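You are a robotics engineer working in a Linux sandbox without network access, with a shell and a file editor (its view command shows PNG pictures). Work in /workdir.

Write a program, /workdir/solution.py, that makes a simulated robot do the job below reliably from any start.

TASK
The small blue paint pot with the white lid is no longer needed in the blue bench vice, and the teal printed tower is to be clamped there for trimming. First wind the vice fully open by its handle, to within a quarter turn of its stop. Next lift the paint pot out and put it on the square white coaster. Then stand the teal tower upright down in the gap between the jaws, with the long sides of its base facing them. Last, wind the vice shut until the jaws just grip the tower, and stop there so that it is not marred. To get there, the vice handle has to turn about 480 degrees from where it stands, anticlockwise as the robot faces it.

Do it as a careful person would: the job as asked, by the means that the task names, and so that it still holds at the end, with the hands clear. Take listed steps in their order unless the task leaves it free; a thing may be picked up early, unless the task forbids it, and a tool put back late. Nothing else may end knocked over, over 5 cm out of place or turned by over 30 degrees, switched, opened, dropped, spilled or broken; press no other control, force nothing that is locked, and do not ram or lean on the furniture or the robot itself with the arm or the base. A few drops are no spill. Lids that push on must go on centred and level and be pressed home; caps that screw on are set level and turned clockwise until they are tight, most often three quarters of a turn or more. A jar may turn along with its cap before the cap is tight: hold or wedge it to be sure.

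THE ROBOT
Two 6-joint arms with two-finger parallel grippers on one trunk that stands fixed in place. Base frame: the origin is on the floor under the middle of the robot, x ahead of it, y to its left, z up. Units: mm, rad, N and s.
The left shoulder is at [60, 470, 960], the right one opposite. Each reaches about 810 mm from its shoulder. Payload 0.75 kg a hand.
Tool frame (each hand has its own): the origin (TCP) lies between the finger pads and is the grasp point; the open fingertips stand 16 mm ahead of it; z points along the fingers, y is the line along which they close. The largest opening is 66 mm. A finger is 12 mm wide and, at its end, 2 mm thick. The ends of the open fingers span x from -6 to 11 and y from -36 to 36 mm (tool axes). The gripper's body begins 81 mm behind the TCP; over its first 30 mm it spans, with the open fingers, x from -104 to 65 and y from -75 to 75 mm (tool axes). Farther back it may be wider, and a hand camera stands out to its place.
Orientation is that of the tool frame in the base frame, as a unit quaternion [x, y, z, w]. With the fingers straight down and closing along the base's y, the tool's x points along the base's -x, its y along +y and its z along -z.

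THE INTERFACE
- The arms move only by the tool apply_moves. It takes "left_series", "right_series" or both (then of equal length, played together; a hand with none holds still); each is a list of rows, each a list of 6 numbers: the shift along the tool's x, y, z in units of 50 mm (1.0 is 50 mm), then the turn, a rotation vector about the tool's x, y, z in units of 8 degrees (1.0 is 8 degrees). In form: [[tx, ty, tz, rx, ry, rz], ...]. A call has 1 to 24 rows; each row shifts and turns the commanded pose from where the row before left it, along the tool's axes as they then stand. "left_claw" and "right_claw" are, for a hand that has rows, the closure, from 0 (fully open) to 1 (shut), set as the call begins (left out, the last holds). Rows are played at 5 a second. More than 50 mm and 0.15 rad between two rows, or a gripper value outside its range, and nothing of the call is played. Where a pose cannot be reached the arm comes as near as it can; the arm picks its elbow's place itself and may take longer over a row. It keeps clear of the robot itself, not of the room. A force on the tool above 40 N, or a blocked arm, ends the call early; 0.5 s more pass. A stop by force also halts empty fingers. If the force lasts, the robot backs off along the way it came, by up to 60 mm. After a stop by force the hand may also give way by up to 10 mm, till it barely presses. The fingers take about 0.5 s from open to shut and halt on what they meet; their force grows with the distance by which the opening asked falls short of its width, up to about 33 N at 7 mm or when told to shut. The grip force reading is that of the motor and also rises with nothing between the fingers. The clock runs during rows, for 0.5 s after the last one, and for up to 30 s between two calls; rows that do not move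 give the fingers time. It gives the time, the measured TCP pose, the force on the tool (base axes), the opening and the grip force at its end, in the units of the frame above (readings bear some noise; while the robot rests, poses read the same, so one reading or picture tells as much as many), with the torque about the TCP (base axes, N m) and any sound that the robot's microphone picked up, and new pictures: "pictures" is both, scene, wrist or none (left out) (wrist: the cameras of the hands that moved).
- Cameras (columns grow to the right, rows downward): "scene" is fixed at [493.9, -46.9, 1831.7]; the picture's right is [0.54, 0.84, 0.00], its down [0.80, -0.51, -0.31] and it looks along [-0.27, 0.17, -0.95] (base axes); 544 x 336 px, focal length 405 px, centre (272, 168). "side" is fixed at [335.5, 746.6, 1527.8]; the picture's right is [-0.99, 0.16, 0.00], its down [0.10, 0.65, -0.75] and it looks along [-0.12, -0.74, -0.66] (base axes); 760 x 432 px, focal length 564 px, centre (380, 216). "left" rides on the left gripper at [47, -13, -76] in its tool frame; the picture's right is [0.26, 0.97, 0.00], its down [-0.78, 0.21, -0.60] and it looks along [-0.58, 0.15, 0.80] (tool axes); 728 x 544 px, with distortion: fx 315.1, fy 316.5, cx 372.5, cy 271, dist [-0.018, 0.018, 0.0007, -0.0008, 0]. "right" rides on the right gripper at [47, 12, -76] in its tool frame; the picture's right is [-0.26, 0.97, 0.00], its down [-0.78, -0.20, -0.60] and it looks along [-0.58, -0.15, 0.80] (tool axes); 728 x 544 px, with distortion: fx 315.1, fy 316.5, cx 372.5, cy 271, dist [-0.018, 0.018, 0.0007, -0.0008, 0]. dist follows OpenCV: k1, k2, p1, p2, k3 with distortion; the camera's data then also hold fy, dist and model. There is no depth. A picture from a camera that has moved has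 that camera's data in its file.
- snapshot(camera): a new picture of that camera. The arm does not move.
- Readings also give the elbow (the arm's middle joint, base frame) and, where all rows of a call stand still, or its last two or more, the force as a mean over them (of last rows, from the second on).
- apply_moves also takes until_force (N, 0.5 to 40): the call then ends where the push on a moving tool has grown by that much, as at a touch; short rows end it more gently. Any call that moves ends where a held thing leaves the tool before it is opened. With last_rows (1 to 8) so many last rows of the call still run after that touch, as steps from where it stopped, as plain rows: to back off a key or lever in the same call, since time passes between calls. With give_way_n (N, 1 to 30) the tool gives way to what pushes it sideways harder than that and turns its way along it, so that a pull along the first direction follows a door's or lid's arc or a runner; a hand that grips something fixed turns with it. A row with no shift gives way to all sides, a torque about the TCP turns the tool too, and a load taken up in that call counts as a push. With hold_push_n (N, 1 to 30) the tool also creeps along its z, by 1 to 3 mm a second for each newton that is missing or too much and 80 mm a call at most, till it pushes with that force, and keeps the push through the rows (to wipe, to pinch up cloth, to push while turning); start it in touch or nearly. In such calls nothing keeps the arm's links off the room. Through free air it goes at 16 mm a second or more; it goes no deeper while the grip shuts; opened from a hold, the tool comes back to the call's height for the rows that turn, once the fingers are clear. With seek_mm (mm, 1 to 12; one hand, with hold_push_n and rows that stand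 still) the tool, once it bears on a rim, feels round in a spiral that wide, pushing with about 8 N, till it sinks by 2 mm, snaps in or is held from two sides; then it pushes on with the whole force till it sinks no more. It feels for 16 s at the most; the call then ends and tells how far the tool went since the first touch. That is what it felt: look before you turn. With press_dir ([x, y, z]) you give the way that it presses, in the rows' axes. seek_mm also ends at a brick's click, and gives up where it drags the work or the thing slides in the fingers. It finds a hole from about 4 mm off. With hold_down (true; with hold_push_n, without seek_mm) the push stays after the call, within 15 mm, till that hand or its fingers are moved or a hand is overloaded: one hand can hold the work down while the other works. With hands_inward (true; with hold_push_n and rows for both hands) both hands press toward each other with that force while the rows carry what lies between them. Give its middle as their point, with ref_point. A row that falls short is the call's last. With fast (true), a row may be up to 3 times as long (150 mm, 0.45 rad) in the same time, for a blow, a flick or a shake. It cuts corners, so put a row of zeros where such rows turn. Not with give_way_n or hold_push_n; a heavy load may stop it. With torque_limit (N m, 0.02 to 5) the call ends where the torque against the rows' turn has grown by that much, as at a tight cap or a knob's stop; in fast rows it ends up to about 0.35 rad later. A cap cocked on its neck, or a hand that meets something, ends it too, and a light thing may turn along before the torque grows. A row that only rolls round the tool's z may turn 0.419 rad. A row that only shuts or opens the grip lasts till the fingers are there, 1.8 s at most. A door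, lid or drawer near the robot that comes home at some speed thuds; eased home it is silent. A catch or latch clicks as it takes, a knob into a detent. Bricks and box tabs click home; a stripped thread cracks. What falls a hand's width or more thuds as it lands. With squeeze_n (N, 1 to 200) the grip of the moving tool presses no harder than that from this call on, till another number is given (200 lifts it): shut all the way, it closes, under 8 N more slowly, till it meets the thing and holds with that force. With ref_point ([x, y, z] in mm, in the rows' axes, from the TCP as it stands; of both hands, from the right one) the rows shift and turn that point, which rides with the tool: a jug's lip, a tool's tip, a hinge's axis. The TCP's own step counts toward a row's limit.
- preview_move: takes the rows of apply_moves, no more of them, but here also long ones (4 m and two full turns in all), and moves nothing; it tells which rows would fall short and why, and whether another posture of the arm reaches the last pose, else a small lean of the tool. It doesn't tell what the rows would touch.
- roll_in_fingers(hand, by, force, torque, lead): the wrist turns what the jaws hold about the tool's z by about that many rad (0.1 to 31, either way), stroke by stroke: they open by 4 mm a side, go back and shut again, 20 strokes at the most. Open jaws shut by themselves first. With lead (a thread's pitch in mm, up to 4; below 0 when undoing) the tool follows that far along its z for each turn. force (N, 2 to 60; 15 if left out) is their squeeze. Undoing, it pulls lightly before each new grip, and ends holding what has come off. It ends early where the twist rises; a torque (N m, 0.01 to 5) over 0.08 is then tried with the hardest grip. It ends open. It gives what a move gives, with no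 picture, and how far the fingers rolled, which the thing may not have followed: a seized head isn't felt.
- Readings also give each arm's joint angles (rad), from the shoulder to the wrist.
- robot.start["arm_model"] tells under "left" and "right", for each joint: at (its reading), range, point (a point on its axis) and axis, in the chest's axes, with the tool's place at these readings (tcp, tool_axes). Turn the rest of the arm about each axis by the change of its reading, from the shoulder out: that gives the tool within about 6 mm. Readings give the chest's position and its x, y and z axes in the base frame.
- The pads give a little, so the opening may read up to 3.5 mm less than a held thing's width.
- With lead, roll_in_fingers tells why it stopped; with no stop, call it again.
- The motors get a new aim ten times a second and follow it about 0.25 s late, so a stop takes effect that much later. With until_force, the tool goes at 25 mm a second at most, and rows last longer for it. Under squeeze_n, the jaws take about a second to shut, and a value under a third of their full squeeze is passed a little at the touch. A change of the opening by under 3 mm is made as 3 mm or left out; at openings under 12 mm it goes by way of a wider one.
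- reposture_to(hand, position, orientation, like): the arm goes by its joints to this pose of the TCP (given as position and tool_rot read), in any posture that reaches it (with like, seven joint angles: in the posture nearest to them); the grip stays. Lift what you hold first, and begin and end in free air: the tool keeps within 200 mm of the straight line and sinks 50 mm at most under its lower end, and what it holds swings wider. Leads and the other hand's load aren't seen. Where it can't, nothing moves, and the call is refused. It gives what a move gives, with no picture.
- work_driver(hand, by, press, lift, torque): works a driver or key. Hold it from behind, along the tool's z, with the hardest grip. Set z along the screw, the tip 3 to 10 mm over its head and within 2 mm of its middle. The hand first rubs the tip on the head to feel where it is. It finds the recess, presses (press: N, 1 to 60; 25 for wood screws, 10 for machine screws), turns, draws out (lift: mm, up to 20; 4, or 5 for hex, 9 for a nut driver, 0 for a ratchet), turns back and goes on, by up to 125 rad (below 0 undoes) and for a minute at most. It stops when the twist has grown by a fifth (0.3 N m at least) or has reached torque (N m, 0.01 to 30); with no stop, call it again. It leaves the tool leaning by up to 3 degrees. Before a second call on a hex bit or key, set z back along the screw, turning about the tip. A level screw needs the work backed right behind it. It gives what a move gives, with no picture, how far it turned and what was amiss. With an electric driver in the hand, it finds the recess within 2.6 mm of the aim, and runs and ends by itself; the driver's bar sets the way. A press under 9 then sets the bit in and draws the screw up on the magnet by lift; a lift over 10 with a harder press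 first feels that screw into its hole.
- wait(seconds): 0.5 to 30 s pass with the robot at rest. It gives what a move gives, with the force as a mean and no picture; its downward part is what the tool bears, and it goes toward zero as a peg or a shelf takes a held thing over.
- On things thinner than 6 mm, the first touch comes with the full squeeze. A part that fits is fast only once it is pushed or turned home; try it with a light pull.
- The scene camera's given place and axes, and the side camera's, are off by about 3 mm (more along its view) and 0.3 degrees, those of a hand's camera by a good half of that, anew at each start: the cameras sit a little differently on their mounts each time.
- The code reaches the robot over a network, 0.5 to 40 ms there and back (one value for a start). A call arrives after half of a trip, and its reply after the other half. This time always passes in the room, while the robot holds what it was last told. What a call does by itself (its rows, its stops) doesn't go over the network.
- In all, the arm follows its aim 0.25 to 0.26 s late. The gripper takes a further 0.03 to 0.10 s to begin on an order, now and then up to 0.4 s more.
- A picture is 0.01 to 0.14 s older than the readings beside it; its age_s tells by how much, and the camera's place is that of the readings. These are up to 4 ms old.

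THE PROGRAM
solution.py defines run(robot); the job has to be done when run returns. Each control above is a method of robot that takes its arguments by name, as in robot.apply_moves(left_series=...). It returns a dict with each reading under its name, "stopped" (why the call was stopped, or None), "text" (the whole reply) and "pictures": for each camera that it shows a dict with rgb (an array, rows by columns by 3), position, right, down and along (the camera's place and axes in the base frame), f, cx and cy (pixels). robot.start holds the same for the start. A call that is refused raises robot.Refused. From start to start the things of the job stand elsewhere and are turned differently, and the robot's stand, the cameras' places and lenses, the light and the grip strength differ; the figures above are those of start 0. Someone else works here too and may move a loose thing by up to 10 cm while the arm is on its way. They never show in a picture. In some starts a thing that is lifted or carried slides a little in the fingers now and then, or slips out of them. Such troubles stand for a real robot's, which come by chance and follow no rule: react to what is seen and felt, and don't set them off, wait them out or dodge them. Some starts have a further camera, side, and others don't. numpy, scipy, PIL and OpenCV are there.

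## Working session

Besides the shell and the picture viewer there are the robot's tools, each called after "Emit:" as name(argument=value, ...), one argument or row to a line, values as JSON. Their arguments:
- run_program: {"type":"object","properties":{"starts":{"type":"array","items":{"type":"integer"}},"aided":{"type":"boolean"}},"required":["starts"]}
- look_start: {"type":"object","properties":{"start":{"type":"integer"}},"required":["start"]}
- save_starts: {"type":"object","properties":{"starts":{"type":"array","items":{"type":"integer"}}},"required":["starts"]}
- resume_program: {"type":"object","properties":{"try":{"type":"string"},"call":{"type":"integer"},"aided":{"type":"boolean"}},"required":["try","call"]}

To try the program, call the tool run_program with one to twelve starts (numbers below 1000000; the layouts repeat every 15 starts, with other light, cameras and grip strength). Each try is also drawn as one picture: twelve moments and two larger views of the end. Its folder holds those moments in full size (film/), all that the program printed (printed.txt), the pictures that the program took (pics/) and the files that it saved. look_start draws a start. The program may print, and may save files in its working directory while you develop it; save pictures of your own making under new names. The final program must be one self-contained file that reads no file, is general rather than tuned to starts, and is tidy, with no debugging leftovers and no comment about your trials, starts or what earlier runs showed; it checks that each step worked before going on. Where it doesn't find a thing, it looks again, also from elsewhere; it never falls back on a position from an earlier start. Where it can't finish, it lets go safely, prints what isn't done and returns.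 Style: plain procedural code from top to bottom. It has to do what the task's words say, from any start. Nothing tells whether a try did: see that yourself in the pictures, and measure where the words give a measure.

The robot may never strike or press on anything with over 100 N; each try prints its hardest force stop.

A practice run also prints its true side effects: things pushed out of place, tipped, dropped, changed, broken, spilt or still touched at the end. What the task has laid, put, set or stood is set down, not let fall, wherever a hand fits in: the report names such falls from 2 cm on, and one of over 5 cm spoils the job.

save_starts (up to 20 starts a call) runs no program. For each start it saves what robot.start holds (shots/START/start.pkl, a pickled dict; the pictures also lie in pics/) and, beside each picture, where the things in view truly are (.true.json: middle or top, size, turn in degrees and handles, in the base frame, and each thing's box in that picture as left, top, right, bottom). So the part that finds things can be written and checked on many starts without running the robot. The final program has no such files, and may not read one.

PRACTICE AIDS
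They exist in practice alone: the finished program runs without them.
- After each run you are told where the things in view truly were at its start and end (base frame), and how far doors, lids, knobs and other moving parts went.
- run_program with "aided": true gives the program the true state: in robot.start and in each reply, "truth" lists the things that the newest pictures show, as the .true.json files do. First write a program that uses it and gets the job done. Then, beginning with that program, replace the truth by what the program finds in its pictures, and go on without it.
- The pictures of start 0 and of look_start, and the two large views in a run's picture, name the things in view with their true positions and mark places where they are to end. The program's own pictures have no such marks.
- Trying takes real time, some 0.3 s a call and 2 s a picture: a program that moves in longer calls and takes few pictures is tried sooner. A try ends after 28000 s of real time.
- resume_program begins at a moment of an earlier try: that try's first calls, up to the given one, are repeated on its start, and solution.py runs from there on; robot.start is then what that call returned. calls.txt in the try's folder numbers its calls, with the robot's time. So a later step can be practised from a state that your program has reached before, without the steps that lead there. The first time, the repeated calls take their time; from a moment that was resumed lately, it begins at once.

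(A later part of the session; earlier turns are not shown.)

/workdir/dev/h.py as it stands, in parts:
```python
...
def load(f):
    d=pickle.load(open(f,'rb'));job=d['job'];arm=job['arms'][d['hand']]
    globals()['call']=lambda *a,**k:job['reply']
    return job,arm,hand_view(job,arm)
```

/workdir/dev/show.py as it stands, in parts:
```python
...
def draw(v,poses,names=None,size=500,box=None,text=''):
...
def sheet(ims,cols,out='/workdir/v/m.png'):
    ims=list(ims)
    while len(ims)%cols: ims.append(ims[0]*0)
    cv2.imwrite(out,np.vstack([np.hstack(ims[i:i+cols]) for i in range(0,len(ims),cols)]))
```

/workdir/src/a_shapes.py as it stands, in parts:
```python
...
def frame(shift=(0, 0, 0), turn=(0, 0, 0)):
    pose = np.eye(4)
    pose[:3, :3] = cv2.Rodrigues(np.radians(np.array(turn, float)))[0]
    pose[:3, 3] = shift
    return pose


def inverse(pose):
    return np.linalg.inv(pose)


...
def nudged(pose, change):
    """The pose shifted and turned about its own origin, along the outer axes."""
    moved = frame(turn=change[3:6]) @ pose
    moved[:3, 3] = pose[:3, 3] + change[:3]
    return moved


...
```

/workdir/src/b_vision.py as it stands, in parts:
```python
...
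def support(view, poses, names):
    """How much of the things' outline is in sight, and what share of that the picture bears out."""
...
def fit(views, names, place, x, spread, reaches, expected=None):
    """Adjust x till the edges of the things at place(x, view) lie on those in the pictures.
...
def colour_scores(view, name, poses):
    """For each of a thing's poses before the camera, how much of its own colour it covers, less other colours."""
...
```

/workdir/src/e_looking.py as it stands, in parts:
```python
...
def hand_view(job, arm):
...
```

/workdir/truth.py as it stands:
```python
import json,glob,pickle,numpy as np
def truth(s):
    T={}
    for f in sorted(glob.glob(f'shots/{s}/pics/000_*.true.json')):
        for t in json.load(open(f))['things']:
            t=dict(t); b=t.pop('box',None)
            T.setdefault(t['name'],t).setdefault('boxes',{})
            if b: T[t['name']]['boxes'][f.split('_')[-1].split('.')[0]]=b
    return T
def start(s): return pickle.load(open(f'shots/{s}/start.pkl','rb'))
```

```bash
cd /workdir && cat src/e_looking.py src/f_crank.py
```

```text
# ---------------------------------------------------------------- looking

def in_camera(view, poses):
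    return {name: inverse(view["camera"]) @ pose for name, pose in poses.items()}


def all_but(job, name):
    """Poses of everything that is known to be on the bench or in a hand, save one thing."""
    held = {arm["held"]: tool_of(job, arm) @ arm["grip"] for arm in job["arms"].values() if arm["held"]}
    return {key: pose for key, pose in {**vice_poses(job["wound"]), **job["things"], **held}.items() if key != name}


def correct_arm(job, arm, view):
    """Fit the vice in a hand's picture, and learn from it how far the arm's readings are off."""
    mount = inverse(arm["read"]) @ view["given"]

    def camera_for(errors):
        return tool_at(job, arm, arm["joints"], errors) @ shifted(mount, errors[6:9])

    view["camera"] = expected = camera_for(arm["errors"])
    arm["doubt"] = arm["doubt"] + np.diag(ERROR_DRIFT ** 2)
    _, effect = slopes(lambda errors: difference(camera_for(errors), expected), arm["errors"])
    spread = effect @ arm["doubt"] @ effect.T + np.diag(VIEW_SPREAD ** 2)
    scene = all_but(job, None)

    def place(x, _):
        return {name: inverse(nudged(expected, x)) @ pose for name, pose in scene.items()}

    def vice_pixel(x):
        return project(view, carry(place(x, view)["vice"], np.array([[0.0, 0, 70]])))[0]

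    if support(view, place(np.zeros(6), view), ("vice", "jaw"))[0] < 40:
        return
    _, pixel_slopes = slopes(vice_pixel, np.zeros(6))
    pixel_spread = pixel_slopes @ spread @ pixel_slopes.T
    reach = int(np.clip(3.5 * np.sqrt(pixel_spread.diagonal().max()), 4, 70))
    shift, _, _ = best_cover(view, {"blue": evidence_of(view)["blue"]}, in_camera(view, vice_poses(job["wound"])), reach)
    first = spread @ pixel_slopes.T @ np.linalg.solve(pixel_spread + 9 * np.eye(2), shift)
    reaches = [r for r in (14, 14, 10, 10) if r < reach] + [7, 5, 3, 2.5]
    x, information = fit([view], ("vice", "jaw"), place, first, spread, reaches)
    seen, share = support(view, place(x, view), ("vice", "jaw"))
    note("vice", arm["hand"], view, place(x, view), "seen %.0f share %.2f" % (seen, share), x, "reach", reach)
    if seen < 40 or share < 0.6:
        return
    gain = arm["doubt"] @ effect.T @ inverse(spread)
    arm["errors"] = arm["errors"] + gain @ x
    arm["doubt"] = arm["doubt"] - gain @ (spread - inverse(inverse(spread) + information)) @ gain.T
    arm["sights"] += 1
    view["camera"] = nudged(expected, x)


def hand_view(job, arm):
    reply = call(job, arm, np.zeros((2, 6)), pictures="wrist")
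    view = make_view(reply["pictures"][arm["hand"]])
    own, other = inverse(view["given"]) @ arm["read"], other_arm(job, arm)
    beside = inverse(tool_of(job, arm)) @ tool_of(job, other)
    near = np.linalg.norm(beside[:3, 3]) < 200
    hide_fingers(view, [(own, arm["opening"])] + [(own @ beside, other["opening"])] * int(near))
    correct_arm(job, arm, view)
    return view


def fixed_views(job):
    views = []
    for name in job["cameras"]:
        views.append(make_view(job["robot"].snapshot(camera=name)["pictures"][name]))
        views[-1]["camera"] = job["cameras"][name]
    return views


def survey(job):
    """Find the vice with the fixed cameras, and those cameras from the vice. Returns their views, if it is found."""
    views = fixed_views(job)
    bench, share = find_bench(views)
    note("survey", share, None if bench is None else difference(bench, np.eye(4)))
    if share < 0.5:
        return []
    job["bench"] = bench
    for name, view in zip(job["cameras"], views):
        given = inverse(bench) @ view["given"]
        x, _ = fit([view], ("vice", "jaw"), lambda x, _: vice_in(inverse(nudged(given, x)), job["wound"]),
                   np.zeros(6), [3, 3, 4, 0.3, 0.3, 0.3], (4, 3, 2))
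        job["cameras"][name] = view["camera"] = nudged(given, x)
    return views


def sighted(job, view, name, guess):
    """A thing's pose if the picture has it near a guess, else None."""
    if (inverse(view["camera"]) @ guess)[2, 3] < 40:
        return None
    pixel = project(view, (inverse(view["camera"]) @ guess)[None, :3, 3])[0]
    reach = int(4 + 15 * view["lens"][0, 0] / np.linalg.norm(guess[:3, 3] - view["camera"][:3, 3]))
    _, _, slid = place_by_colour(view, view["camera"], evidence_of(view), lambda p: {name: p}, guess, pixel, reach)
    fits = [refine([view], name, first, all_but(job, name), freedom(name, first)) for first in (guess, slid)
            if np.linalg.norm(first[:3, 3] - guess[:3, 3]) < 40]
    pose, seen, share = max(fits, key=lambda f: f[1] * (f[2] - 0.4))
    note(name, "", view, in_camera(view, {name: pose}), "seen %.0f share %.2f" % (seen, share), difference(pose, guess))
    return pose if seen > 15 and share > 0.6 else None


def locate(job, name, views):
    """Bring a thing's pose up to date from pictures. Returns whether they show it."""
    for view in views:
        pose = sighted(job, view, name, job["things"][name]) if name in job["things"] else None
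        if pose is None:
            pose = search(view, name, all_but(job, name))
            note(name, "search", view, {} if pose is None else in_camera(view, {name: pose}), pose is not None and pose[:3, 3])
        if pose is not None:
            job["things"][name] = pose
            return True
    return False


def look_at(job, arm, target, yaw, tilt, distance=230):
    """Take a hand to where its camera sees a point, with the tool as near to a heading and tilt as it can be."""
    mount = job["mounts"][arm["hand"]]
    sight = np.array([-0.27, 0, 0.96])
    ways = np.array(list(itertools.product(range(-90, 91, 15), range(-45, 46, 15), (0, 40, 90, 150, 220))))
    tools = np.array([pointing(target, yaw + turn, tilt + lean) @ frame(-mount[:3, 3] - sight * (distance + farther))
                      for turn, lean, farther in ways])
    joints = joints_for(job, arm, tools)
    costs = abs(ways) @ [1 / 30, 1 / 15, 1 / 30] + np.maximum(0, 15 - slack(arm, joints)) / 3
    usable = [k for k in np.argsort(costs) if slack(arm, joints[k]) > 4][:60]
    if usable:
        costs = costs[usable] + np.maximum(0, 45 - room_along(job, arm, joints[usable])) / 3
        travel(job, arm, joints[usable[costs.argmin()]])
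    return hand_view(job, arm)


def calibrate(job, arm):
    """Let a hand look at the vice from several sides till its readings are corrected. Returns whether they are."""
    park(job, other_arm(job, arm))
    inward = heading_to(job, arm, np.zeros(2))
    for target, yaw, tilt, distance in (((-10, 0, 70), inward, 20, 230), ((-70, 0, 60), 0, 45, 230),
                                        ((0, 0, 70), inward, 50, 300), ((0, 0, 70), inward / 2, 30, 260)):
        if arm["sights"] < 2:
            look_at(job, arm, target, yaw, tilt, distance)
    return arm["sights"] >= 2


def look_closely(job, name, spot):
    """Look for a thing with the hand that is nearer to a spot. Returns whether it is seen."""
    arm = min(job["arms"].values(), key=lambda arm: np.linalg.norm(shoulder_of(job, arm) - spot))
    park(job, other_arm(job, arm))
    return locate(job, name, [look_at(job, arm, spot, heading_to(job, arm, spot), 25)])


def find(job, name):
    """Find a thing: where it was, then with the fixed cameras, then with the hands all along the bench."""
    if name in job["things"] and look_closely(job, name, job["things"][name][:3, 3]):
        return True
    for arm in job["arms"].values():
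        park(job, arm)
    if locate(job, name, fixed_views(job)):
        look_closely(job, name, job["things"][name][:3, 3])
        return True
    spots = [(-20, 0, 80)] + [(x, y, 20) for y in (120, 260, -120, -260) for x in (20, 170)]
    return any(look_closely(job, name, np.array(spot)) for spot in spots)


# ---------------------------------------------------------------- the handle
# The knob is held lightly, so that it can roll in the fingers and so that they give way where the handle stops.

def at_knob(wound, way=0):
    """The tool's pose for holding the knob: the fingers cross it at a slant, their tips clear of the crank.

    While it winds one way or the other, the tool keeps a little outside the knob's circle and leads it downward.
    """
    x, y, z = knob_at(wound)
    lead = 5 * max(0, way * np.cos(np.radians(wound - 35 * way)))
    return pointing((x - 6, y * (1 + 0.05 * abs(way)), max(z - 1 - lead, -1)), 0, 45)


def crank_arm(job):
    circle = np.array([at_knob(wound) for wound in range(0, 360, 30)])
    return max(job["arms"].values(), key=lambda arm: min(slack(arm, joints_for(job, arm, circle)).min(), 25)
               - abs(shoulder_of(job, arm)[1]) / 50)


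def read_handle(job, views, within):
    """Bring the handle's turn up to date from pictures. Returns whether they show it."""
    wound, backing = find_wound(views, [view["camera"] for view in views], job["things"], job["wound"], within)
    note("crank", "", views[0], in_camera(views[0], vice_poses(wound)), "wound %.1f backing %.0f" % (wound, backing))
    if backing > 25:
        job["wound"] = wound
    return backing > 25


def see_handle(job, arm):
    park(job, other_arm(job, arm))
    for yaw, tilt, within in ((0, 45, 75), (heading_to(job, arm, knob_at(0)), 30, 175), (0, 60, 175)):
        if read_handle(job, [look_at(job, arm, (-90, 0, 60), yaw, tilt)], within):
            return True
    return False


def take_knob(job, arm):
    if not travel(job, arm, joints_for(job, arm, at_knob(job["wound"]) @ frame((0, 0, -STAND_OFF)))):
        return False
    read_handle(job, [hand_view(job, arm)], 15)
    straight(job, arm, at_knob(job["wound"]) @ frame((0, 0, -35)), claw=0.3)
    if not straight(job, arm, at_knob(job["wound"]), 8) or settle(job, arm, at_knob(job["wound"])) > 8:
        return False
    set_fingers(job, arm, 0, squeeze_n=10)
    set_fingers(job, arm, 0, squeeze_n=5)
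    note("knob", arm["opening"], difference(tool_of(job, arm), at_knob(job["wound"])))
    return 8 < arm["opening"] < 22


def turn_knob(job, arm, to):
    """Wind with the knob in the fingers. Returns whether the knob came along all the way."""
    way = np.sign(to - job["wound"])
    while (to - job["wound"]) * way > 0.1:
        end = job["wound"] + np.clip(to - job["wound"], -60, 60)
        turns = np.linspace(job["wound"], end, int(np.ceil(abs(end - job["wound"]) / 10)) + 1)[1:]
        through = drive(job, arm, joints_for(job, arm, np.array([at_knob(wound, way) for wound in turns])), anew=False)
        _, y, z = tool_of(job, arm)[:3, 3] - [0, 0, SPINDLE_Z - 6]
        behind = (end - np.degrees(np.arctan2(-z, -y)) + 180) % 360 - 180
        note("turn", "%.0f behind %.1f r %.1f" % (end, behind, np.hypot(y, z)), arm["opening"], job["reply"][arm["hand"] + "_force"], DEV_handle(job))
        job["wound"] = end
        if not through or not 8 < arm["opening"] < 26 or abs(behind) > 30:
            job["wound"] = end - behind
            return False
    return True


def feel_for_grip(job, arm):
    """Wind on in small steps with the lightest hold, till the knob stays behind and pushes the fingers apart."""
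    set_fingers(job, arm, 0, squeeze_n=3)
    least = arm["opening"]
    while job["wound"] < TOUCHING + 70 and arm["opening"] > 8:
        job["wound"] += 2.5
        through = drive(job, arm, joints_for(job, arm, at_knob(job["wound"], 1))[None], anew=False)
        note("feel", job["wound"], arm["opening"], job["reply"][arm["hand"] + "_force"], DEV_handle(job))
        if arm["opening"] > least + 4.5 or not through:
            return through
        least = min(least + 0.4, arm["opening"])
    return False


def let_go_knob(job, arm):
    set_fingers(job, arm, 50)
    straight(job, arm, tool_of(job, arm) @ frame((0, 0, -STAND_OFF)))
    set_fingers(job, arm, 66)
```

```bash
cd /workdir && cat src/g_carry.py src/h_job.py dev/tail.py build.py dev/t13.py dev/h.py
```

```text
# ---------------------------------------------------------------- carrying

def still_holds(job, arm):
    """Whether the hand has its load. If that is gone, the hand opens and rises."""
    if arm["held"] is not None and arm["opening"] < 5:
        note("lost", arm["held"])
        arm["held"] = None
        straight(job, arm, shifted(tool_of(job, arm), (0, 0, 40)), 10)
        set_fingers(job, arm, 66)
    return arm["held"] is not None


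def check_grip(job, arm, view):
    """Find from a hand's picture how its load has slid or swung between the fingers. Returns whether that is seen."""
    name, grip = arm["held"], arm["grip"]
    to_camera = inverse(view["given"]) @ arm["read"] @ frame(-arm["errors"][6:9])
    others = in_camera(view, all_but(job, name))

    def place(x, _):
        return {**others, name: to_camera @ frame(x[:3], x[3:]) @ grip}

    def fitted(first):
        x, _ = fit([view], (name,), place, first, [12, 1.5, 12, 2, 30, 2], (16, 10, 7, 5, 3, 2.5))
        seen, share = support(view, place(x, view), (name,))
        return share * min(1, seen / 40), x

    fits = [fitted(np.zeros(6))]
    if fits[0][0] < 0.8:
        slides = range(-16, 17, 4)
        guesses = np.array([(x, 0, z, 0, swing, 0) for x, z, swing in itertools.product(slides, slides, range(-64, 65, 8))])
        scores = colour_scores(view, name, [place(x, view)[name] for x in guesses])
        for _ in range(5):
            first = guesses[scores.argmax()]
            fits.append(fitted(first))
            scores[abs(guesses - first) @ [1, 0, 1, 0, 0.5, 0] < 9] = -np.inf
    share, x = max(fits, key=lambda f: f[0] - np.linalg.norm(f[1]) / 300)
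    note("held", name, view, {name: place(x, view)[name]}, "share %.2f" % share, x, arm["opening"], [round(f[0], 2) for f in fits])
    if share > 0.6:
        arm["grip"] = frame(x[:3], x[3:]) @ grip
    return share > 0.6


def has_moved(pose, before, shift, turn):
    change = difference(pose, before)
    return np.linalg.norm(change[:3]) > shift or np.linalg.norm(change[3:]) > turn


def back_off(job, arm):
    set_fingers(job, arm, 66)
    straight(job, arm, tool_of(job, arm) @ frame((0, 0, -STAND_OFF)), 8)


def take(job, arm, name, grip):
    """Close a hand on a thing, watching it on the way in. Returns whether the hand has it."""
    planned = job["things"][name]
    if not travel(job, arm, joints_for(job, arm, planned @ grip @ frame((0, 0, -STAND_OFF)))):
        return False
    for back in (30, 0):
        if (not locate(job, name, [hand_view(job, arm)]) or has_moved(job["things"][name], planned, 15, 20)
                or not straight(job, arm, job["things"][name] @ grip @ frame((0, 0, -back)), 8)):
            back_off(job, arm)
            return False
    if settle(job, arm, job["things"][name] @ grip) < 8:
        set_fingers(job, arm, 0, squeeze_n=20)
    note("gripped", name, arm["opening"], difference(tool_of(job, arm), job["things"][name] @ grip))
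    if abs(arm["opening"] + 2 - width_in(name, inverse(grip))) > 6:
        back_off(job, arm)
        return False
    arm["held"], arm["grip"] = name, inverse(tool_of(job, arm)) @ job["things"].pop(name)
    arm["grip"][1, 3] = 0
    return True


def pick_up(job, arm, name, grip):
    park(job, other_arm(job, arm))
    if take(job, arm, name, grip):
        straight(job, arm, shifted(tool_of(job, arm), (0, 0, LIFT)), 10)
    if still_holds(job, arm):
        check_grip(job, arm, hand_view(job, arm))


def hand_over(job, giver, meeting, grip):
    name, taker = giver["held"], other_arm(job, giver)
    through = travel(job, giver, joints_for(job, giver, meeting @ inverse(giver["grip"])))
    if not still_holds(job, giver) or not through:
        return
    check_grip(job, giver, hand_view(job, giver))
    job["things"][name] = tool_of(job, giver) @ giver["grip"]
    if not has_moved(job["things"][name], meeting, 25, 15) and take(job, taker, name, grip):
        giver["held"] = None
        back_off(job, giver)
        park(job, giver)
        if still_holds(job, taker):
            check_grip(job, taker, hand_view(job, taker))
    else:
        del job["things"][name]
        park(job, taker)


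def put_down(job, arm, place):
    """Set the load down. The hand keeps it if it slides in the fingers or if the coaster is not where it was."""
    name, planned, coaster = arm["held"], arm["grip"], job["things"].get("coaster")

    def above(height):
        return shifted(place @ inverse(arm["grip"]), (0, 0, height))

    through = travel(job, arm, joints_for(job, arm, above(LIFT)))
    for height in (LIFT, 15):
        through = through and straight(job, arm, above(height), 8) and settle(job, arm, above(height)) < 8
        if not still_holds(job, arm):
            return
        view = hand_view(job, arm)
        check_grip(job, arm, view)
        if name == "pot" and distance_to("coaster", coaster, place[:3, 3]) < POT_HALF + 3:
            through = through and (locate(job, "coaster", [view]) or locate(job, "coaster", fixed_views(job)) or height < LIFT)
            through = through and not has_moved(job["things"]["coaster"], coaster, 8, 180)
        if not through or has_moved(arm["grip"], planned, 8, 10):
            straight(job, arm, above(LIFT), 8)
            return
    straight(job, arm, above(4), 4)
    settle(job, arm, above(4))
    straight(job, arm, above(-4), 2)
    note("down", difference(tool_of(job, arm) @ arm["grip"], place), job["reply"][arm["hand"] + "_force"])
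    job["things"][name], arm["held"] = place, None
    back_off(job, arm)


def deliver(job, name, places_for):
    """Bring a thing that a hand has to one of the places, by way of the other hand where that is better."""
    for _ in range(6):
        arm = next((arm for arm in job["arms"].values() if still_holds(job, arm)), None)
        if arm is None:
            return
        places, grip = places_for(job, name), inverse(arm["grip"])
        cost, _, place = best_place(job, arm, name, grip[None], np.zeros(1), places)
        handover = best_handover(job, arm, name, grip, places) if cost > HANDOVER_COST + 5 else (np.inf,)
        note("deliver", arm["hand"], cost, handover[0])
        if handover[0] < cost:
            hand_over(job, arm, *handover[1:])
        elif place is not None:
            put_down(job, arm, place)
        else:
            return


def move(job, name):
    """Take a thing to its goal; failing that, stand it where it can be gripped better, or put it back."""
    origin = job["things"][name]
    ways = [goal_places, resting_places, lambda *_: spun(name, origin)]
    for first in range(2):
        cost, arm, grip = best_pick(job, name, ways[first](job, name))
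        note("pick", name, first, cost, arm and arm["hand"])
        if grip is not None:
            pick_up(job, arm, name, grip)
            for places_for in ways[first:]:
                deliver(job, name, places_for)
            return


# ---------------------------------------------------------------- the job

def find_vice(job):
    for inward in (20, -25, 50):
        for arm in job["arms"].values():
            park(job, arm, inward)
        views = survey(job)
        if views:
            for name in ("pot", "tower", "coaster"):
                locate(job, name, views)
            arm = crank_arm(job)
            return calibrate(job, other_arm(job, arm)) and calibrate(job, arm)
    return False


def open_vice(job):
    arm = crank_arm(job)
    for _ in range(6):
        if not see_handle(job, arm):
            return False
        tr(job)
        if job["wound"] < OPEN_ENOUGH + 20:
            checkpoint(job, "open")
            return True
        if take_knob(job, arm):
            turn_knob(job, arm, OPEN_ENOUGH)
        let_go_knob(job, arm)
    return False


def in_place(job, name):
    pose = job["things"][name]
    x, y, z = pose[:3, 3] - goal_places(job, name)[0][:3, 3]
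    note("in place?", name, x, y, z, lean_of(pose), pose[:3, 0])
    if name == "pot":
        return np.hypot(x, y) < 25 and abs(z) < 8 and lean_of(pose) < 12
    return -OPEN_GAP < pose[0, 3] < 0 and abs(y) < 12 and abs(z) < 7 and lean_of(pose) < 7 and abs(pose[0, 0]) > 0.96


def bring(job, name):
    for tries_left in range(6, -1, -1):
        if (name == "pot" and not find(job, "coaster")) or not find(job, name):
            return False
        tr(job)
        if in_place(job, name):
            checkpoint(job, name)
            return True
        if tries_left:
            move(job, name)
        if any(arm["held"] for arm in job["arms"].values()):
            return False
    return False


def shut_vice(job):
    arm, stops = crank_arm(job), []
    for _ in range(6):
        if not see_handle(job, arm):
            return False
        felt = (take_knob(job, arm) and turn_knob(job, arm, max(job["wound"], TOUCHING - 35))
                and feel_for_grip(job, arm))
        let_go_knob(job, arm)
        if not see_handle(job, arm) or not find(job, "tower"):
            return False
        tr(job)
        if not in_place(job, "tower"):
            if not (open_vice(job) and bring(job, "tower")):
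                return False
            continue
        stops.append(job["wound"])
        stuck = len(stops) > 2 and np.ptp(stops[-3:]) < 6 and OPEN_GAP - job["wound"] * FEED < TOWER_BASE + 2
        if stuck or (felt and abs(job["wound"] - TOUCHING) < 20):
            return True
    return False


def clear_hands(job):
    """Lay down what a hand still has, as low as it goes, and take both hands away."""
    for arm in job["arms"].values():
        if arm["held"] is not None:
            spot = resting_places(job, arm["held"])[-1 if arm["hand"] == "left" else 0][:3, 3]
            tool = pointing(spot + [0, 0, 100], heading_to(job, arm, spot), 30)
            travel(job, arm, joints_for(job, arm, tool))
            lowest = min(carry(tool @ arm["grip"], part["corners"])[:, 2].min() for part in SHAPES[arm["held"]])
            straight(job, arm, shifted(tool, (0, 0, -lowest - 2)), 4)
            arm["held"] = None
        if arm["opening"] < 60:
            back_off(job, arm)
        park(job, arm)


def run(robot):
    start = robot.start
    job = dict(robot=robot, arms={hand: make_arm(start, hand) for hand in HANDS}, wound=TO_OPEN, things={},
               cameras={name: None for name in start["pictures"] if name not in HANDS}, bench=frame((3000, 0, 0)))
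    note("job", job)
    take_reading(job, start)
    job["mounts"] = {hand: inverse(job["arms"][hand]["read"]) @ make_view(start["pictures"][hand])["given"] for hand in HANDS}
    steps = [("find the vice", find_vice),
             ("wind the vice open", open_vice),
             ("put the paint pot on the coaster", lambda job: bring(job, "pot")),
             ("stand the tower between the jaws", lambda job: bring(job, "tower")),
             ("wind the vice shut on the tower", shut_vice),
             ("see that the pot is still on the coaster", lambda job: bring(job, "pot"))]
    try:
        while steps and steps[0][1](job):
            del steps[0]
    except robot.Refused as refusal:
        print("A call was refused:", refusal)
    clear_hands(job)
    print("Not done: " + "; ".join(text for text, _ in steps) if steps else "Done.")


# ---- dev only
import pickle, time, base64
np.set_printoptions(precision=1, suppress=True, linewidth=220)
DEV = dict(ims=[], job=None, n=0)
def _draw(v, poses, names, text, size=300):
    e = visible_edges(v, poses, names) if poses else dict(pixel=np.zeros((0, 2)), rim=[])
    if len(e['pixel']):
        lo, hi = e['pixel'].min(0), e['pixel'].max(0); c = (lo + hi) / 2; w = max(60, int((hi - lo).max() * 1.15 + 30))
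    else: c = np.array(v['rgb'].shape[1::-1]) / 2; w = v['rgb'].shape[1]
    s = size / w; M = np.array([[s, 0, size / 2 - s * c[0]], [0, s, size / 2 - s * c[1]]])
    im = (255 * (v['rgb'] / 255.) ** .75).astype(np.uint8); im[v['hidden'] > 0, 0] //= 2
    im = cv2.warpAffine(im, M, (size, size), flags=cv2.INTER_CUBIC if s > 1 else cv2.INTER_AREA)
    for u, r in zip(e['pixel'], e['rim']):
        cv2.circle(im, tuple(((M[:, :2] @ u + M[:, 2]) * 8).astype(int)), 6, (255, 0, 0) if r else (0, 255, 0), -1, cv2.LINE_AA, 3)
    cv2.putText(im, text, (3, 14), 0, .45, (255, 255, 0), 1)
    return im[..., ::-1]
def DEV_handle(job):
    return [t['now'] for t in job['reply'].get('truth') or [] if t['name'] == 'vice handle']
def note(name, *a):
    if name == 'job': DEV['job'] = a[0]; return
    job = DEV['job']; t = job['reply']['clock'] if job and 'reply' in job else 0
    if len(a) > 2 and isinstance(a[1], dict) and 'rgb' in a[1]:
        tag, view, poses = a[:3]; a = (tag,) + a[3:]
        names = [n for n in poses if (n in ('vice', 'jaw') if name == 'vice' else n == 'crank' if name == 'crank' else True)]
        try: cv2.imwrite('n%03d.jpg' % DEV['n'], _draw(view, poses, names, '%d %s %s' % (DEV['n'], name, ' '.join(x for x in a if isinstance(x, str)))))
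        except Exception as e: a += (repr(e),)
        name = '#%d %s' % (DEV['n'], name); DEV['n'] += 1
    with open('log.txt', 'a') as f: print('%6.1f' % t, name, *[round(x, 1) if isinstance(x, float) else x for x in a], file=f)
def checkpoint(job, tag):
    job['robot'].wait(seconds=0.5)
    pickle.dump({k: v for k, v in job.items() if k not in ('robot', 'reply')}, open(tag + '.pkl', 'wb'))
    note('checkpoint', tag)
def restore(robot, data):
    job = pickle.loads(base64.b64decode(data)); job['robot'] = robot; DEV['job'] = job
    take_reading(job, robot.start); return job
def tr(job, tag=''):
    out = {t['name']: t for t in job['reply'].get('truth') or []}
    if not out: return
    s = []
    for k, t in out.items():
        if k.split()[-1] in ('handle', 'jaw'): s.append('%s %.2f' % (k.split()[-1], t['now']))
        if k.split()[-1] in ('pot', 'tower', 'coaster'): s.append('%s %s tilt %s yaw %s' % (k.split()[-1], t['centre'], t['tilt'], t['yaw']))
    note('TRUTH', tag, ' | '.join(s))
_call = call
def call(job, arm, rows, claw=None, **options):
    r = _call(job, arm, rows, claw, **options)
    if r['stopped'] or 'reach' in r['text'] or 'sound' in r['text'] or 'short' in r['text']: note('STOP', arm['hand'], r['stopped'], '|', r['text'][:260].replace('\n', ' '), [l for l in r['text'].split('\n') if 'sound' in l])
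    return r
_check_grip = check_grip
def check_grip(job, arm, view):
    pickle.dump(dict(job={k: v for k, v in job.items() if k != 'robot'}, hand=arm['hand']), open('held%03d.pkl' % DEV['n'], 'wb'))
    out = _check_grip(job, arm, view)
    p = tool_of(job, arm) @ arm['grip']
    for t in job['reply'].get('truth') or []:
        if t['name'].endswith(arm['held']):
            V = np.array([x for x in job['reply']['truth'] if x['name'] == 'vice handle'][0]['pivot']) if any(x['name'] == 'vice handle' for x in job['reply']['truth']) else None
            note('   est', p[:3, 3], 'tilt %.0f' % lean_of(p), 'true', t['centre'], t['tilt'], t['yaw'], V)
    return out
import sys,glob,base64,re
src=''.join(open(f).read() for f in sorted(glob.glob('src/[a-y]_*.py')))
if sys.argv[1]=='final':
    out=''.join(l for l in src.splitlines(True) if not re.match(r'\s*(note|checkpoint|tr)\(',l))
else:
    out=src+open('dev/tail.py').read()
    if len(sys.argv)>2: out+='\nSTATE=%r\n'%base64.b64encode(open(sys.argv[2],'rb').read())
    if sys.argv[1]!='dev': out+='\n'+open(sys.argv[1]).read()
open('solution.py','w').write(out);compile(out,'s','exec');print(out.count('\n'),'lines')
exec(open('/workdir/dev/h.py').read())
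from PIL import Image
def note(*a):
    if a[0]=='held': globals()['LAST']=a
rng=np.random.default_rng(0)
ims=[]
for pic in [None]+sys.argv[1:]:
    job,arm,v=load('runs/016_start2/held007.pkl')
    if pic:
        job['reply']['pictures']['right']['rgb']=np.array(Image.open(pic))[...,:3];v=hand_view(job,arm)
    g0=arm['grip']
    for k in range(6):
        d=np.zeros(6) if k==0 else rng.uniform(-1,1,6)*[10,0,10,0,25,0]
        arm['grip']=frame(d[:3],d[3:])@g0;t0=time.time()
        ok=check_grip(job,arm,v);print(ok,d,difference(arm['grip'],g0),LAST[4],LAST[-1],'%.1fs'%(time.time()-t0))
        if k==0: ims.append(draw(v,LAST[3],size=450))
sheet(ims,len(ims))
__name__='x'
exec(open('/workdir/dev/show.py').read())
def note(*a): pass
def load(f):
    d=pickle.load(open(f,'rb'));job=d['job'];arm=job['arms'][d['hand']]
    globals()['call']=lambda *a,**k:job['reply']
    return job,arm,hand_view(job,arm)
```

```bash
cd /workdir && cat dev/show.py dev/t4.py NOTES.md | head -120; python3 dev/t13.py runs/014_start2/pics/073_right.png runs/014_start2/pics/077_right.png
```

```text
import sys;sys.path+=['/workdir','/workdir/dev']
import glob
exec(''.join(open(f).read() for f in sorted(glob.glob('/workdir/src/[a-y]_*.py'))))
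from truth import truth,start
import pickle,time
np.set_printoptions(precision=2,suppress=True,linewidth=220)
def draw(v,poses,names=None,size=500,box=None,text=''):
    e=visible_edges(v,poses,names or list(poses))
    if box is None and len(e['pixel']):
        lo,hi=e['pixel'].min(0),e['pixel'].max(0);c=(lo+hi)/2;w=max(60,int((hi-lo).max()*1.1+16))
    elif box is None: c=np.array(v['rgb'].shape[1::-1])/2;w=v['rgb'].shape[1]
    else: c=np.array(box[:2],float);w=box[2]
    s=size/w
    M=np.array([[s,0,size/2-s*c[0]],[0,s,size/2-s*c[1]]])
    im=(255*(v['rgb']/255.)**.75).astype(np.uint8);im[v['hidden']>0,0]//=2
    im=cv2.warpAffine(im,M,(size,size),flags=cv2.INTER_CUBIC)
    for u,r in zip(e['pixel'],e['rim']):
        cv2.circle(im,tuple(((M[:,:2]@u+M[:,2])*8).astype(int)),8,(255,0,0) if r else (0,255,0),-1,cv2.LINE_AA,3)
    cv2.putText(im,text,(3,14),0,.5,(255,255,0),1)
    return im[...,::-1]
def sheet(ims,cols,out='/workdir/v/m.png'):
    ims=list(ims)
    while len(ims)%cols: ims.append(ims[0]*0)
    cv2.imwrite(out,np.vstack([np.hstack(ims[i:i+cols]) for i in range(0,len(ims),cols)]))
exec(open('/workdir/dev/show.py').read())
ims=[]
for s in map(int,sys.argv[2:]):
    d=start(s);T=truth(s);V=np.array(T['vice jaw']['centre'])+[25,0,-68];t0=time.time()
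    views=[make_view(d['pictures'][c]) for c in sys.argv[1].split(',') if c in d['pictures']]
    B,sh=find_bench(views)
    out=[s,'bench',difference(B,frame(V))[[0,1,2,5]],round(sh,2)]
    for v in views: v['camera']=inverse(B)@v['given']
    others=vice_poses(480)
    for name,key in(('pot','settled paint pot'),('tower','stringy test tower'),('coaster','blank coaster')):
        p=search(views[0],name,others)
        out+=[name,None if p is None else np.r_[(B@p)[:3,3]-T[key]['centre'],lean_of(p)]]
        if p is not None: others[name]=p
    print(*out,'%.1fs'%(time.time()-t0))
    ims.append(draw(views[0],{k:inverse(views[0]['camera'])@p for k,p in others.items()},size=400,text=str(s)))
sheet(ims,5)
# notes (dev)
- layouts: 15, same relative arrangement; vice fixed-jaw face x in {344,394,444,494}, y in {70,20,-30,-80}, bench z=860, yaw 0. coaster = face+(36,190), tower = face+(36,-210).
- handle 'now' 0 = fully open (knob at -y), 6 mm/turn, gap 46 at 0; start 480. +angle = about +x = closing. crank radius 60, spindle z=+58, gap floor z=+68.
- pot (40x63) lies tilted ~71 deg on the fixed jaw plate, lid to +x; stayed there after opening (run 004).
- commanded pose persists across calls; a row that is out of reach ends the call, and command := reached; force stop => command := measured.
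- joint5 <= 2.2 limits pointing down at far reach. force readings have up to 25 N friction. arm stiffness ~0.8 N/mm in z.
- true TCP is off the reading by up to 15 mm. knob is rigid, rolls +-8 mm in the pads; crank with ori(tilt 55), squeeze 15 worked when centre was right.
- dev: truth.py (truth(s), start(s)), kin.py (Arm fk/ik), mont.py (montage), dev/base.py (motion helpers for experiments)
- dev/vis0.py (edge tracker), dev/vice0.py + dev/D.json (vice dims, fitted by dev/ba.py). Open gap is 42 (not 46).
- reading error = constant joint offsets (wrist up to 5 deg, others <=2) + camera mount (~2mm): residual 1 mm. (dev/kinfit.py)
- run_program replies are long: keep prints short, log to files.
True [0. 0. 0. 0. 0. 0.] [-0.69 -1.   -0.09  0.14  0.06 -0.36] share 0.81 [np.float64(0.81)] 0.0s
True [ 2.74 -0.   -9.18 -0.   15.66  0.  ] [-0.69 -1.01 -0.11 -0.07  0.09 -0.29] share 0.84 [np.float64(0.6), np.float64(0.22), np.float64(0.84), np.float64(0.63), np.float64(0.52), np.float64(0.55)] 0.3s
True [ 2.13  0.    0.87  0.   15.79 -0.  ] [-0.68 -1.   -0.09  0.19  0.06 -0.38] share 0.81 [np.float64(0.42), np.float64(0.3), np.float64(0.72), np.float64(0.81), np.float64(0.58), np.float64(0.41)] 0.3s
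True [ 7.15 -0.    4.59 -0.   18.16  0.  ] [-0.78 -1.04  0.02  0.35 -0.7  -0.39] share 0.84 [np.float64(0.07), np.float64(0.72), np.float64(0.84), np.float64(0.47), np.float64(0.79), np.float64(0.79)] 0.3s
True [-4.01 -0.   -9.43 -0.    8.53  0.  ] [-0.09 -0.78 -0.81 -0.05  4.89  0.66] share 0.70 [np.float64(0.07), np.float64(0.28), np.float64(0.1), np.float64(0.7), np.float64(0.56), np.float64(0.3)] 0.3s
True [ 2.31 -0.    9.94  0.    9.28  0.  ] [-0.69 -1.   -0.09  0.45  0.03 -0.47] share 0.79 [np.float64(0.22), np.float64(0.35), np.float64(0.79), np.float64(0.72), np.float64(0.4), np.float64(0.43)] 0.3s
True [0. 0. 0. 0. 0. 0.] [  6.06  -1.13  -0.53   0.23 -18.08  -0.23] share 0.73 [np.float64(0.19), np.float64(0.51), np.float64(0.73), np.float64(0.73), np.float64(0.46), np.float64(0.29)] 0.3s
False [ 3.77 -0.   -7.3   0.    1.27 -0.  ] [ 3.92  0.   -7.13  0.    1.27  0.  ] share 0.50 [np.float64(0.29), np.float64(0.28), np.float64(0.5), np.float64(0.46), np.float64(0.39), np.float64(0.3)] 0.3s
True [-0.28  0.    8.68 -0.    3.58 -0.  ] [  6.04  -1.14  -0.52   0.56 -18.1   -0.28] share 0.73 [np.float64(0.32), np.float64(0.73), np.float64(0.48), np.float64(0.73), np.float64(0.31), np.float64(0.73)] 0.3s
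False [  1.89  -0.    -2.17   0.   -13.64   0.  ] [  0.51   0.    -4.21  -0.   -13.64  -0.  ] share 0.54 [np.float64(0.25), np.float64(0.54), np.float64(0.5), np.float64(0.53), np.float64(0.32), np.float64(0.17)] 0.3s
True [-8.32  0.    5.74 -0.   18.82 -0.  ] [  6.06  -1.14  -0.52   0.19 -18.09  -0.18] share 0.73 [np.float64(0.34), np.float64(0.73), np.float64(0.46), np.float64(0.28), np.float64(0.28), np.float64(0.73)] 0.3s
True [ -3.28  -0.    -0.99   0.   -13.47  -0.  ] [  6.06  -1.13  -0.53   0.17 -18.09  -0.2 ] share 0.73 [np.float64(0.16), np.float64(0.53), np.float64(0.22), np.float64(0.35), np.float64(0.73), np.float64(0.25)] 0.3s
False [0. 0. 0. 0. 0. 0.] [0. 0. 0. 0. 0. 0.] share 0.51 [np.float64(0.37), np.float64(0.51), np.float64(0.4), np.float64(0.25), np.float64(0.22), np.float64(0.13)] 0.3s
False [ -1.91  -0.    -8.18   0.   -10.07   0.  ] [ -2.97   0.    -9.66  -0.   -10.07  -0.  ] share 0.50 [np.float64(0.2), np.float64(0.5), np.float64(0.2), np.float64(0.34), np.float64(0.2), np.float64(0.34)] 0.3s
False [-6.01  0.   -2.7  -0.    6.46  0.  ] [-5.2   0.   -1.86  0.    6.46  0.  ] share 0.51 [np.float64(0.36), np.float64(0.4), np.float64(0.51), np.float64(0.25), np.float64(0.24), np.float64(0.22)] 0.3s
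False [-1.19  0.   -0.   -0.    6.01  0.  ] [-0.44  0.    0.78  0.    6.01  0.  ] share 0.48 [np.float64(0.18), np.float64(0.29), np.float64(0.41), np.float64(0.22), np.float64(0.2), np.float64(0.48)] 0.3s
False [ 8.98 -0.    5.15 -0.    1.47  0.  ] [9.15 0.   5.35 0.   1.47 0.  ] share 0.41 [np.float64(0.32), np.float64(0.37), np.float64(0.17), np.float64(0.35), np.float64(0.41), np.float64(0.21)] 0.3s
False [ -1.71   0.     4.22   0.   -19.25   0.  ] [ -3.5    0.     1.26  -0.   -19.25  -0.  ] share 0.19 [np.float64(0.19), np.float64(0.23), np.float64(0.24), np.float64(0.27), np.float64(0.21), np.float64(0.18)] 0.3s
```

View /workdir/v/m.png

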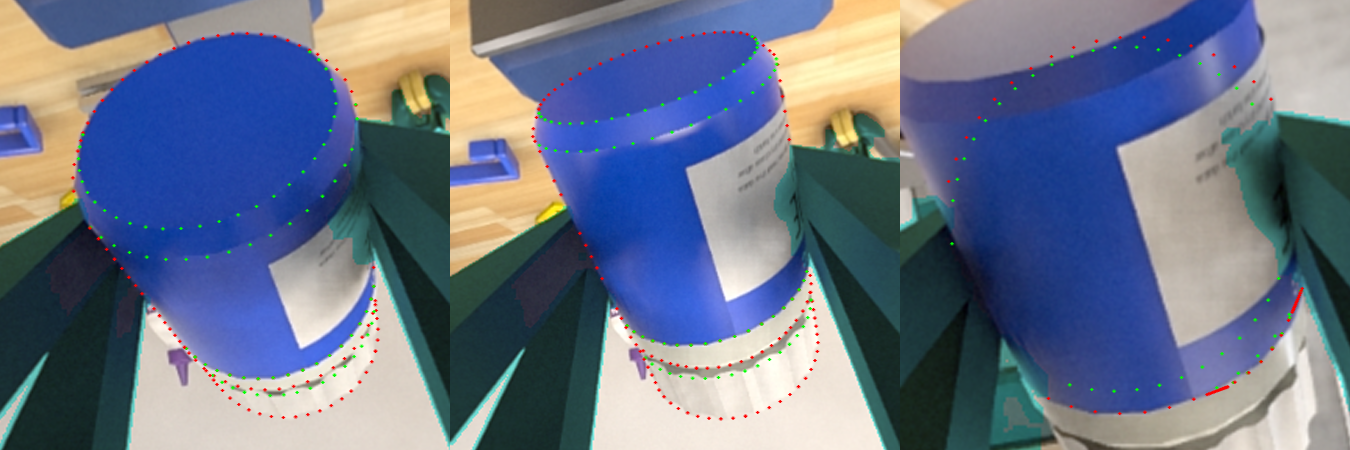

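```bash
cd /workdir && ls runs/014_start2/pics | sed -n 70,100p | tr '\n' ' '; python3 -c "
from PIL import Image
ims=[Image.open('runs/014_start2/pics/%s_right.png'%n).convert('RGB') for n in ('073','077')]
m=Image.new('RGB',(728*2,544))
for i,im in enumerate(ims): m.paste(im,(728*i,0))
m.save('v/m.png')"; grep -n "held\|gripped\|deliver" runs/014_start2/log.txt | head -12 | cut -c1-200
```

```text
146_right.png 149_left.json 149_left.png 155_right.json 155_right.png 157_left.json 157_left.png 163_right.json 163_right.png 165_left.json 165_left.png 171_right.json 171_right.png 173_left.json 173_left.png 186_right.json 186_right.png 193_right.json 193_right.png 207_left.json 207_left.png 210_right.json 210_right.png 213_right.json 213_right.png 216_right.json 216_right.png 221_right.json 221_right.png 225_right.json 225_right.png 38: 110.4 gripped pot 37.1 [ 1.2 -0.   1.7 -0.1  0.  -0.1]
40: 113.8 #22 held pot seen 151 share 0.13 [ 4.4  0.1 -1.1  0.1 -1.4  0.2] 37.1
41: 113.8 #23 held pot seen 147 share 0.15 [ 4.8 -0.7 -0.6  0.1 -3.7  0.1] 37.1
42: 113.8 #24 held pot seen 138 share 0.24 [ 2.6  0.5  1.8 -0.1  9.  -0.1] 37.1
43: 113.8 #25 held pot seen 154 share 0.24 [  5.9  -1.    0.3   0.1 -10.1   0.1] 37.1
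44: 113.8 #26 held pot seen 103 share 0.16 [-4.1  0.6 -2.4  0.1 16.   0.2] 37.1
45: 113.8 deliver right inf 12.0
46: 126.4 #27 held pot seen 146 share 0.27 [ 0.9 -0.1  0.6 -0.  -6.6  0.1] 37.1
47: 126.4 #28 held pot seen 141 share 0.29 [ 1.5 -0.2  0.2 -0.1 -6.6  0.1] 37.1
48: 126.4 #29 held pot seen 131 share 0.26 [ 2.4 -0.2  2.1  0.1  9.9  0.2] 37.1
49: 126.4 #30 held pot seen 151 share 0.17 [  1.   -0.7   1.    0.1 -23.1   0.2] 37.1
50: 126.4 #31 held pot seen 115 share 0.27 [-5.1  0.2 -4.2 -0.1  5.6 -0.2] 37.1
```

View /workdir/v/m.png

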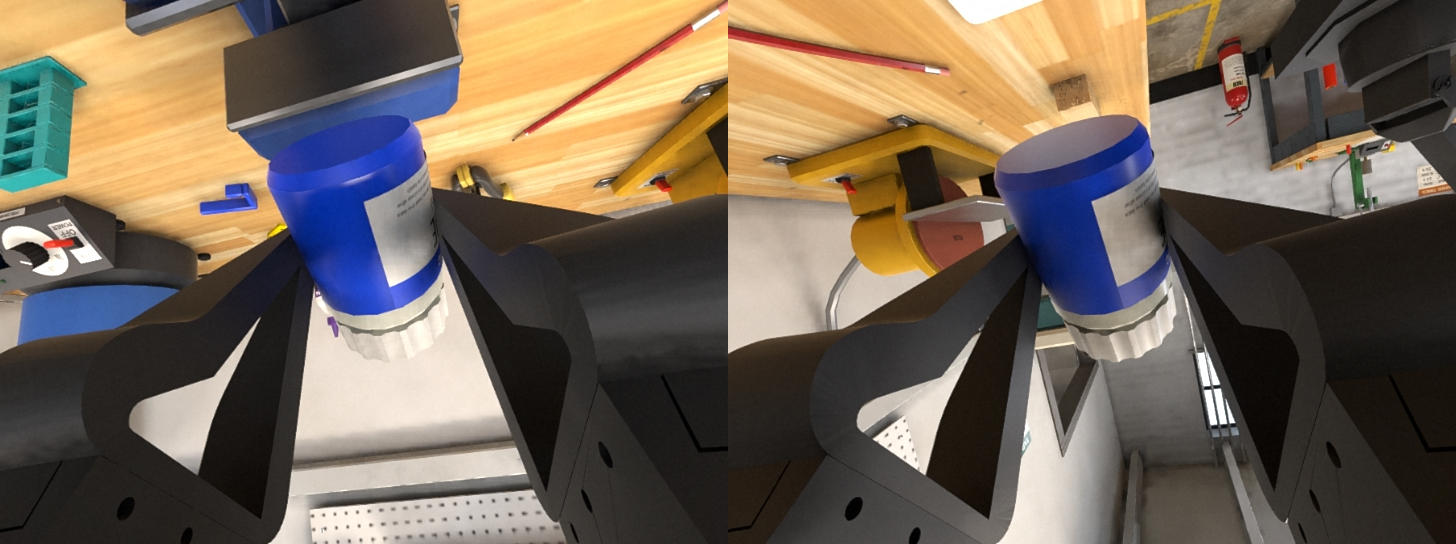

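```bash
cd /workdir && cat > dev/t14.py <<'EOF'
exec(open('/workdir/dev/h.py').read())
from PIL import Image
rng=np.random.default_rng(0)
ims=[]
for pic in sys.argv[1:]:
    job,arm,v=load('runs/016_start2/held007.pkl')
    job['reply']['pictures']['right']['rgb']=np.array(Image.open(pic))[...,:3];v=hand_view(job,arm)
    g=nudged(arm['grip'],np.array([6.06,-1.13,-.53,.2,-18.08,-.2]))
    to_camera = inverse(v["given"]) @ arm["read"] @ frame(-arm["errors"][6:9])
    print(support(v,{'pot':to_camera@g},('pot',)))
    ims.append(draw(v,{'pot':to_camera@g},size=450))
    # basin of attraction
    for reaches in ((16,10,7,5,3,2.5),(24,16,12,8,5,3,2.5),(10,7,5,3,2.5),(16,16,10,10,7,5,3,2.5)):
      for sc in (1,2,4):
        ok=0;rng=np.random.default_rng(1)
        for k in range(20):
            d=rng.uniform(-1,1,6)*[sc,0,sc,0,2*sc,0]
            place=lambda x,_:{'pot':to_camera@frame(x[:3],x[3:])@g}
            x,_=fit([v],('pot',),place,d,[12,1.5,12,2,30,2],reaches)
            ok+=np.abs(x).max()<2
        print(reaches,sc,ok)
    slides=range(-16,17,4)
    G=np.array([(x,0,z,0,s,0) for x,z,s in itertools.product(slides,slides,range(-64,65,8))])
    sc=colour_scores(v,'pot',[place(x,v)['pot'] for x in G])
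    print(G[np.argsort(-sc)[:12]][:,[0,2,4]].tolist(), np.sort(-sc)[:12].round(), colour_scores(v,'pot',[to_camera@g]))
    for k in ('paint','white','blue'):
        im=(v['colours'][k]*255).astype(np.uint8); ims.append(cv2.cvtColor(cv2.resize(im[60:400,190:530],(450,450)),cv2.COLOR_GRAY2BGR))
sheet(ims,4)
EOF
python3 dev/t14.py runs/014_start2/pics/073_right.png runs/014_start2/pics/077_right.png
```

```text
(np.float64(119.09825068956667), np.float64(0.5584951944384905))
(16, 10, 7, 5, 3, 2.5) 1 20
(16, 10, 7, 5, 3, 2.5) 2 20
(16, 10, 7, 5, 3, 2.5) 4 11
(24, 16, 12, 8, 5, 3, 2.5) 1 20
(24, 16, 12, 8, 5, 3, 2.5) 2 20
(24, 16, 12, 8, 5, 3, 2.5) 4 10
(10, 7, 5, 3, 2.5) 1 20
(10, 7, 5, 3, 2.5) 2 20
(10, 7, 5, 3, 2.5) 4 12
(16, 16, 10, 10, 7, 5, 3, 2.5) 1 20
(16, 16, 10, 10, 7, 5, 3, 2.5) 2 20
(16, 16, 10, 10, 7, 5, 3, 2.5) 4 14
[[4, -8, -32], [4, -12, -32], [4, -16, -48], [4, -16, -40], [-4, 4, 8], [4, -12, -40], [4, -12, -48], [4, -8, -24], [0, 0, 0], [0, -4, -32], [0, 0, -8], [-4, 4, 16]] [-797. -779. -778. -778. -770. -769. -765. -763. -762. -761. -756. -755.] [762.24]
(np.float64(145.42952156841332), np.float64(0.6398921741660374))
(16, 10, 7, 5, 3, 2.5) 1 20
(16, 10, 7, 5, 3, 2.5) 2 20
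(16, 10, 7, 5, 3, 2.5) 4 15
(24, 16, 12, 8, 5, 3, 2.5) 1 20
(24, 16, 12, 8, 5, 3, 2.5) 2 20
(24, 16, 12, 8, 5, 3, 2.5) 4 16
(10, 7, 5, 3, 2.5) 1 20
(10, 7, 5, 3, 2.5) 2 20
(10, 7, 5, 3, 2.5) 4 13
(16, 16, 10, 10, 7, 5, 3, 2.5) 1 20
(16, 16, 10, 10, 7, 5, 3, 2.5) 2 20
(16, 16, 10, 10, 7, 5, 3, 2.5) 4 15
[[-16, 16, 48], [-12, 16, 56], [-16, 16, 32], [-16, 16, 16], [-16, 16, 40], [-16, 16, 24], [-16, 16, 0], [-16, 16, 8], [-16, 12, 40], [-16, 12, 8], [-12, 16, 48], [-12, 12, -8]] [-297. -283. -281. -277. -276. -275. -272. -271. -268. -266. -261. -258.] [-89.98]
```

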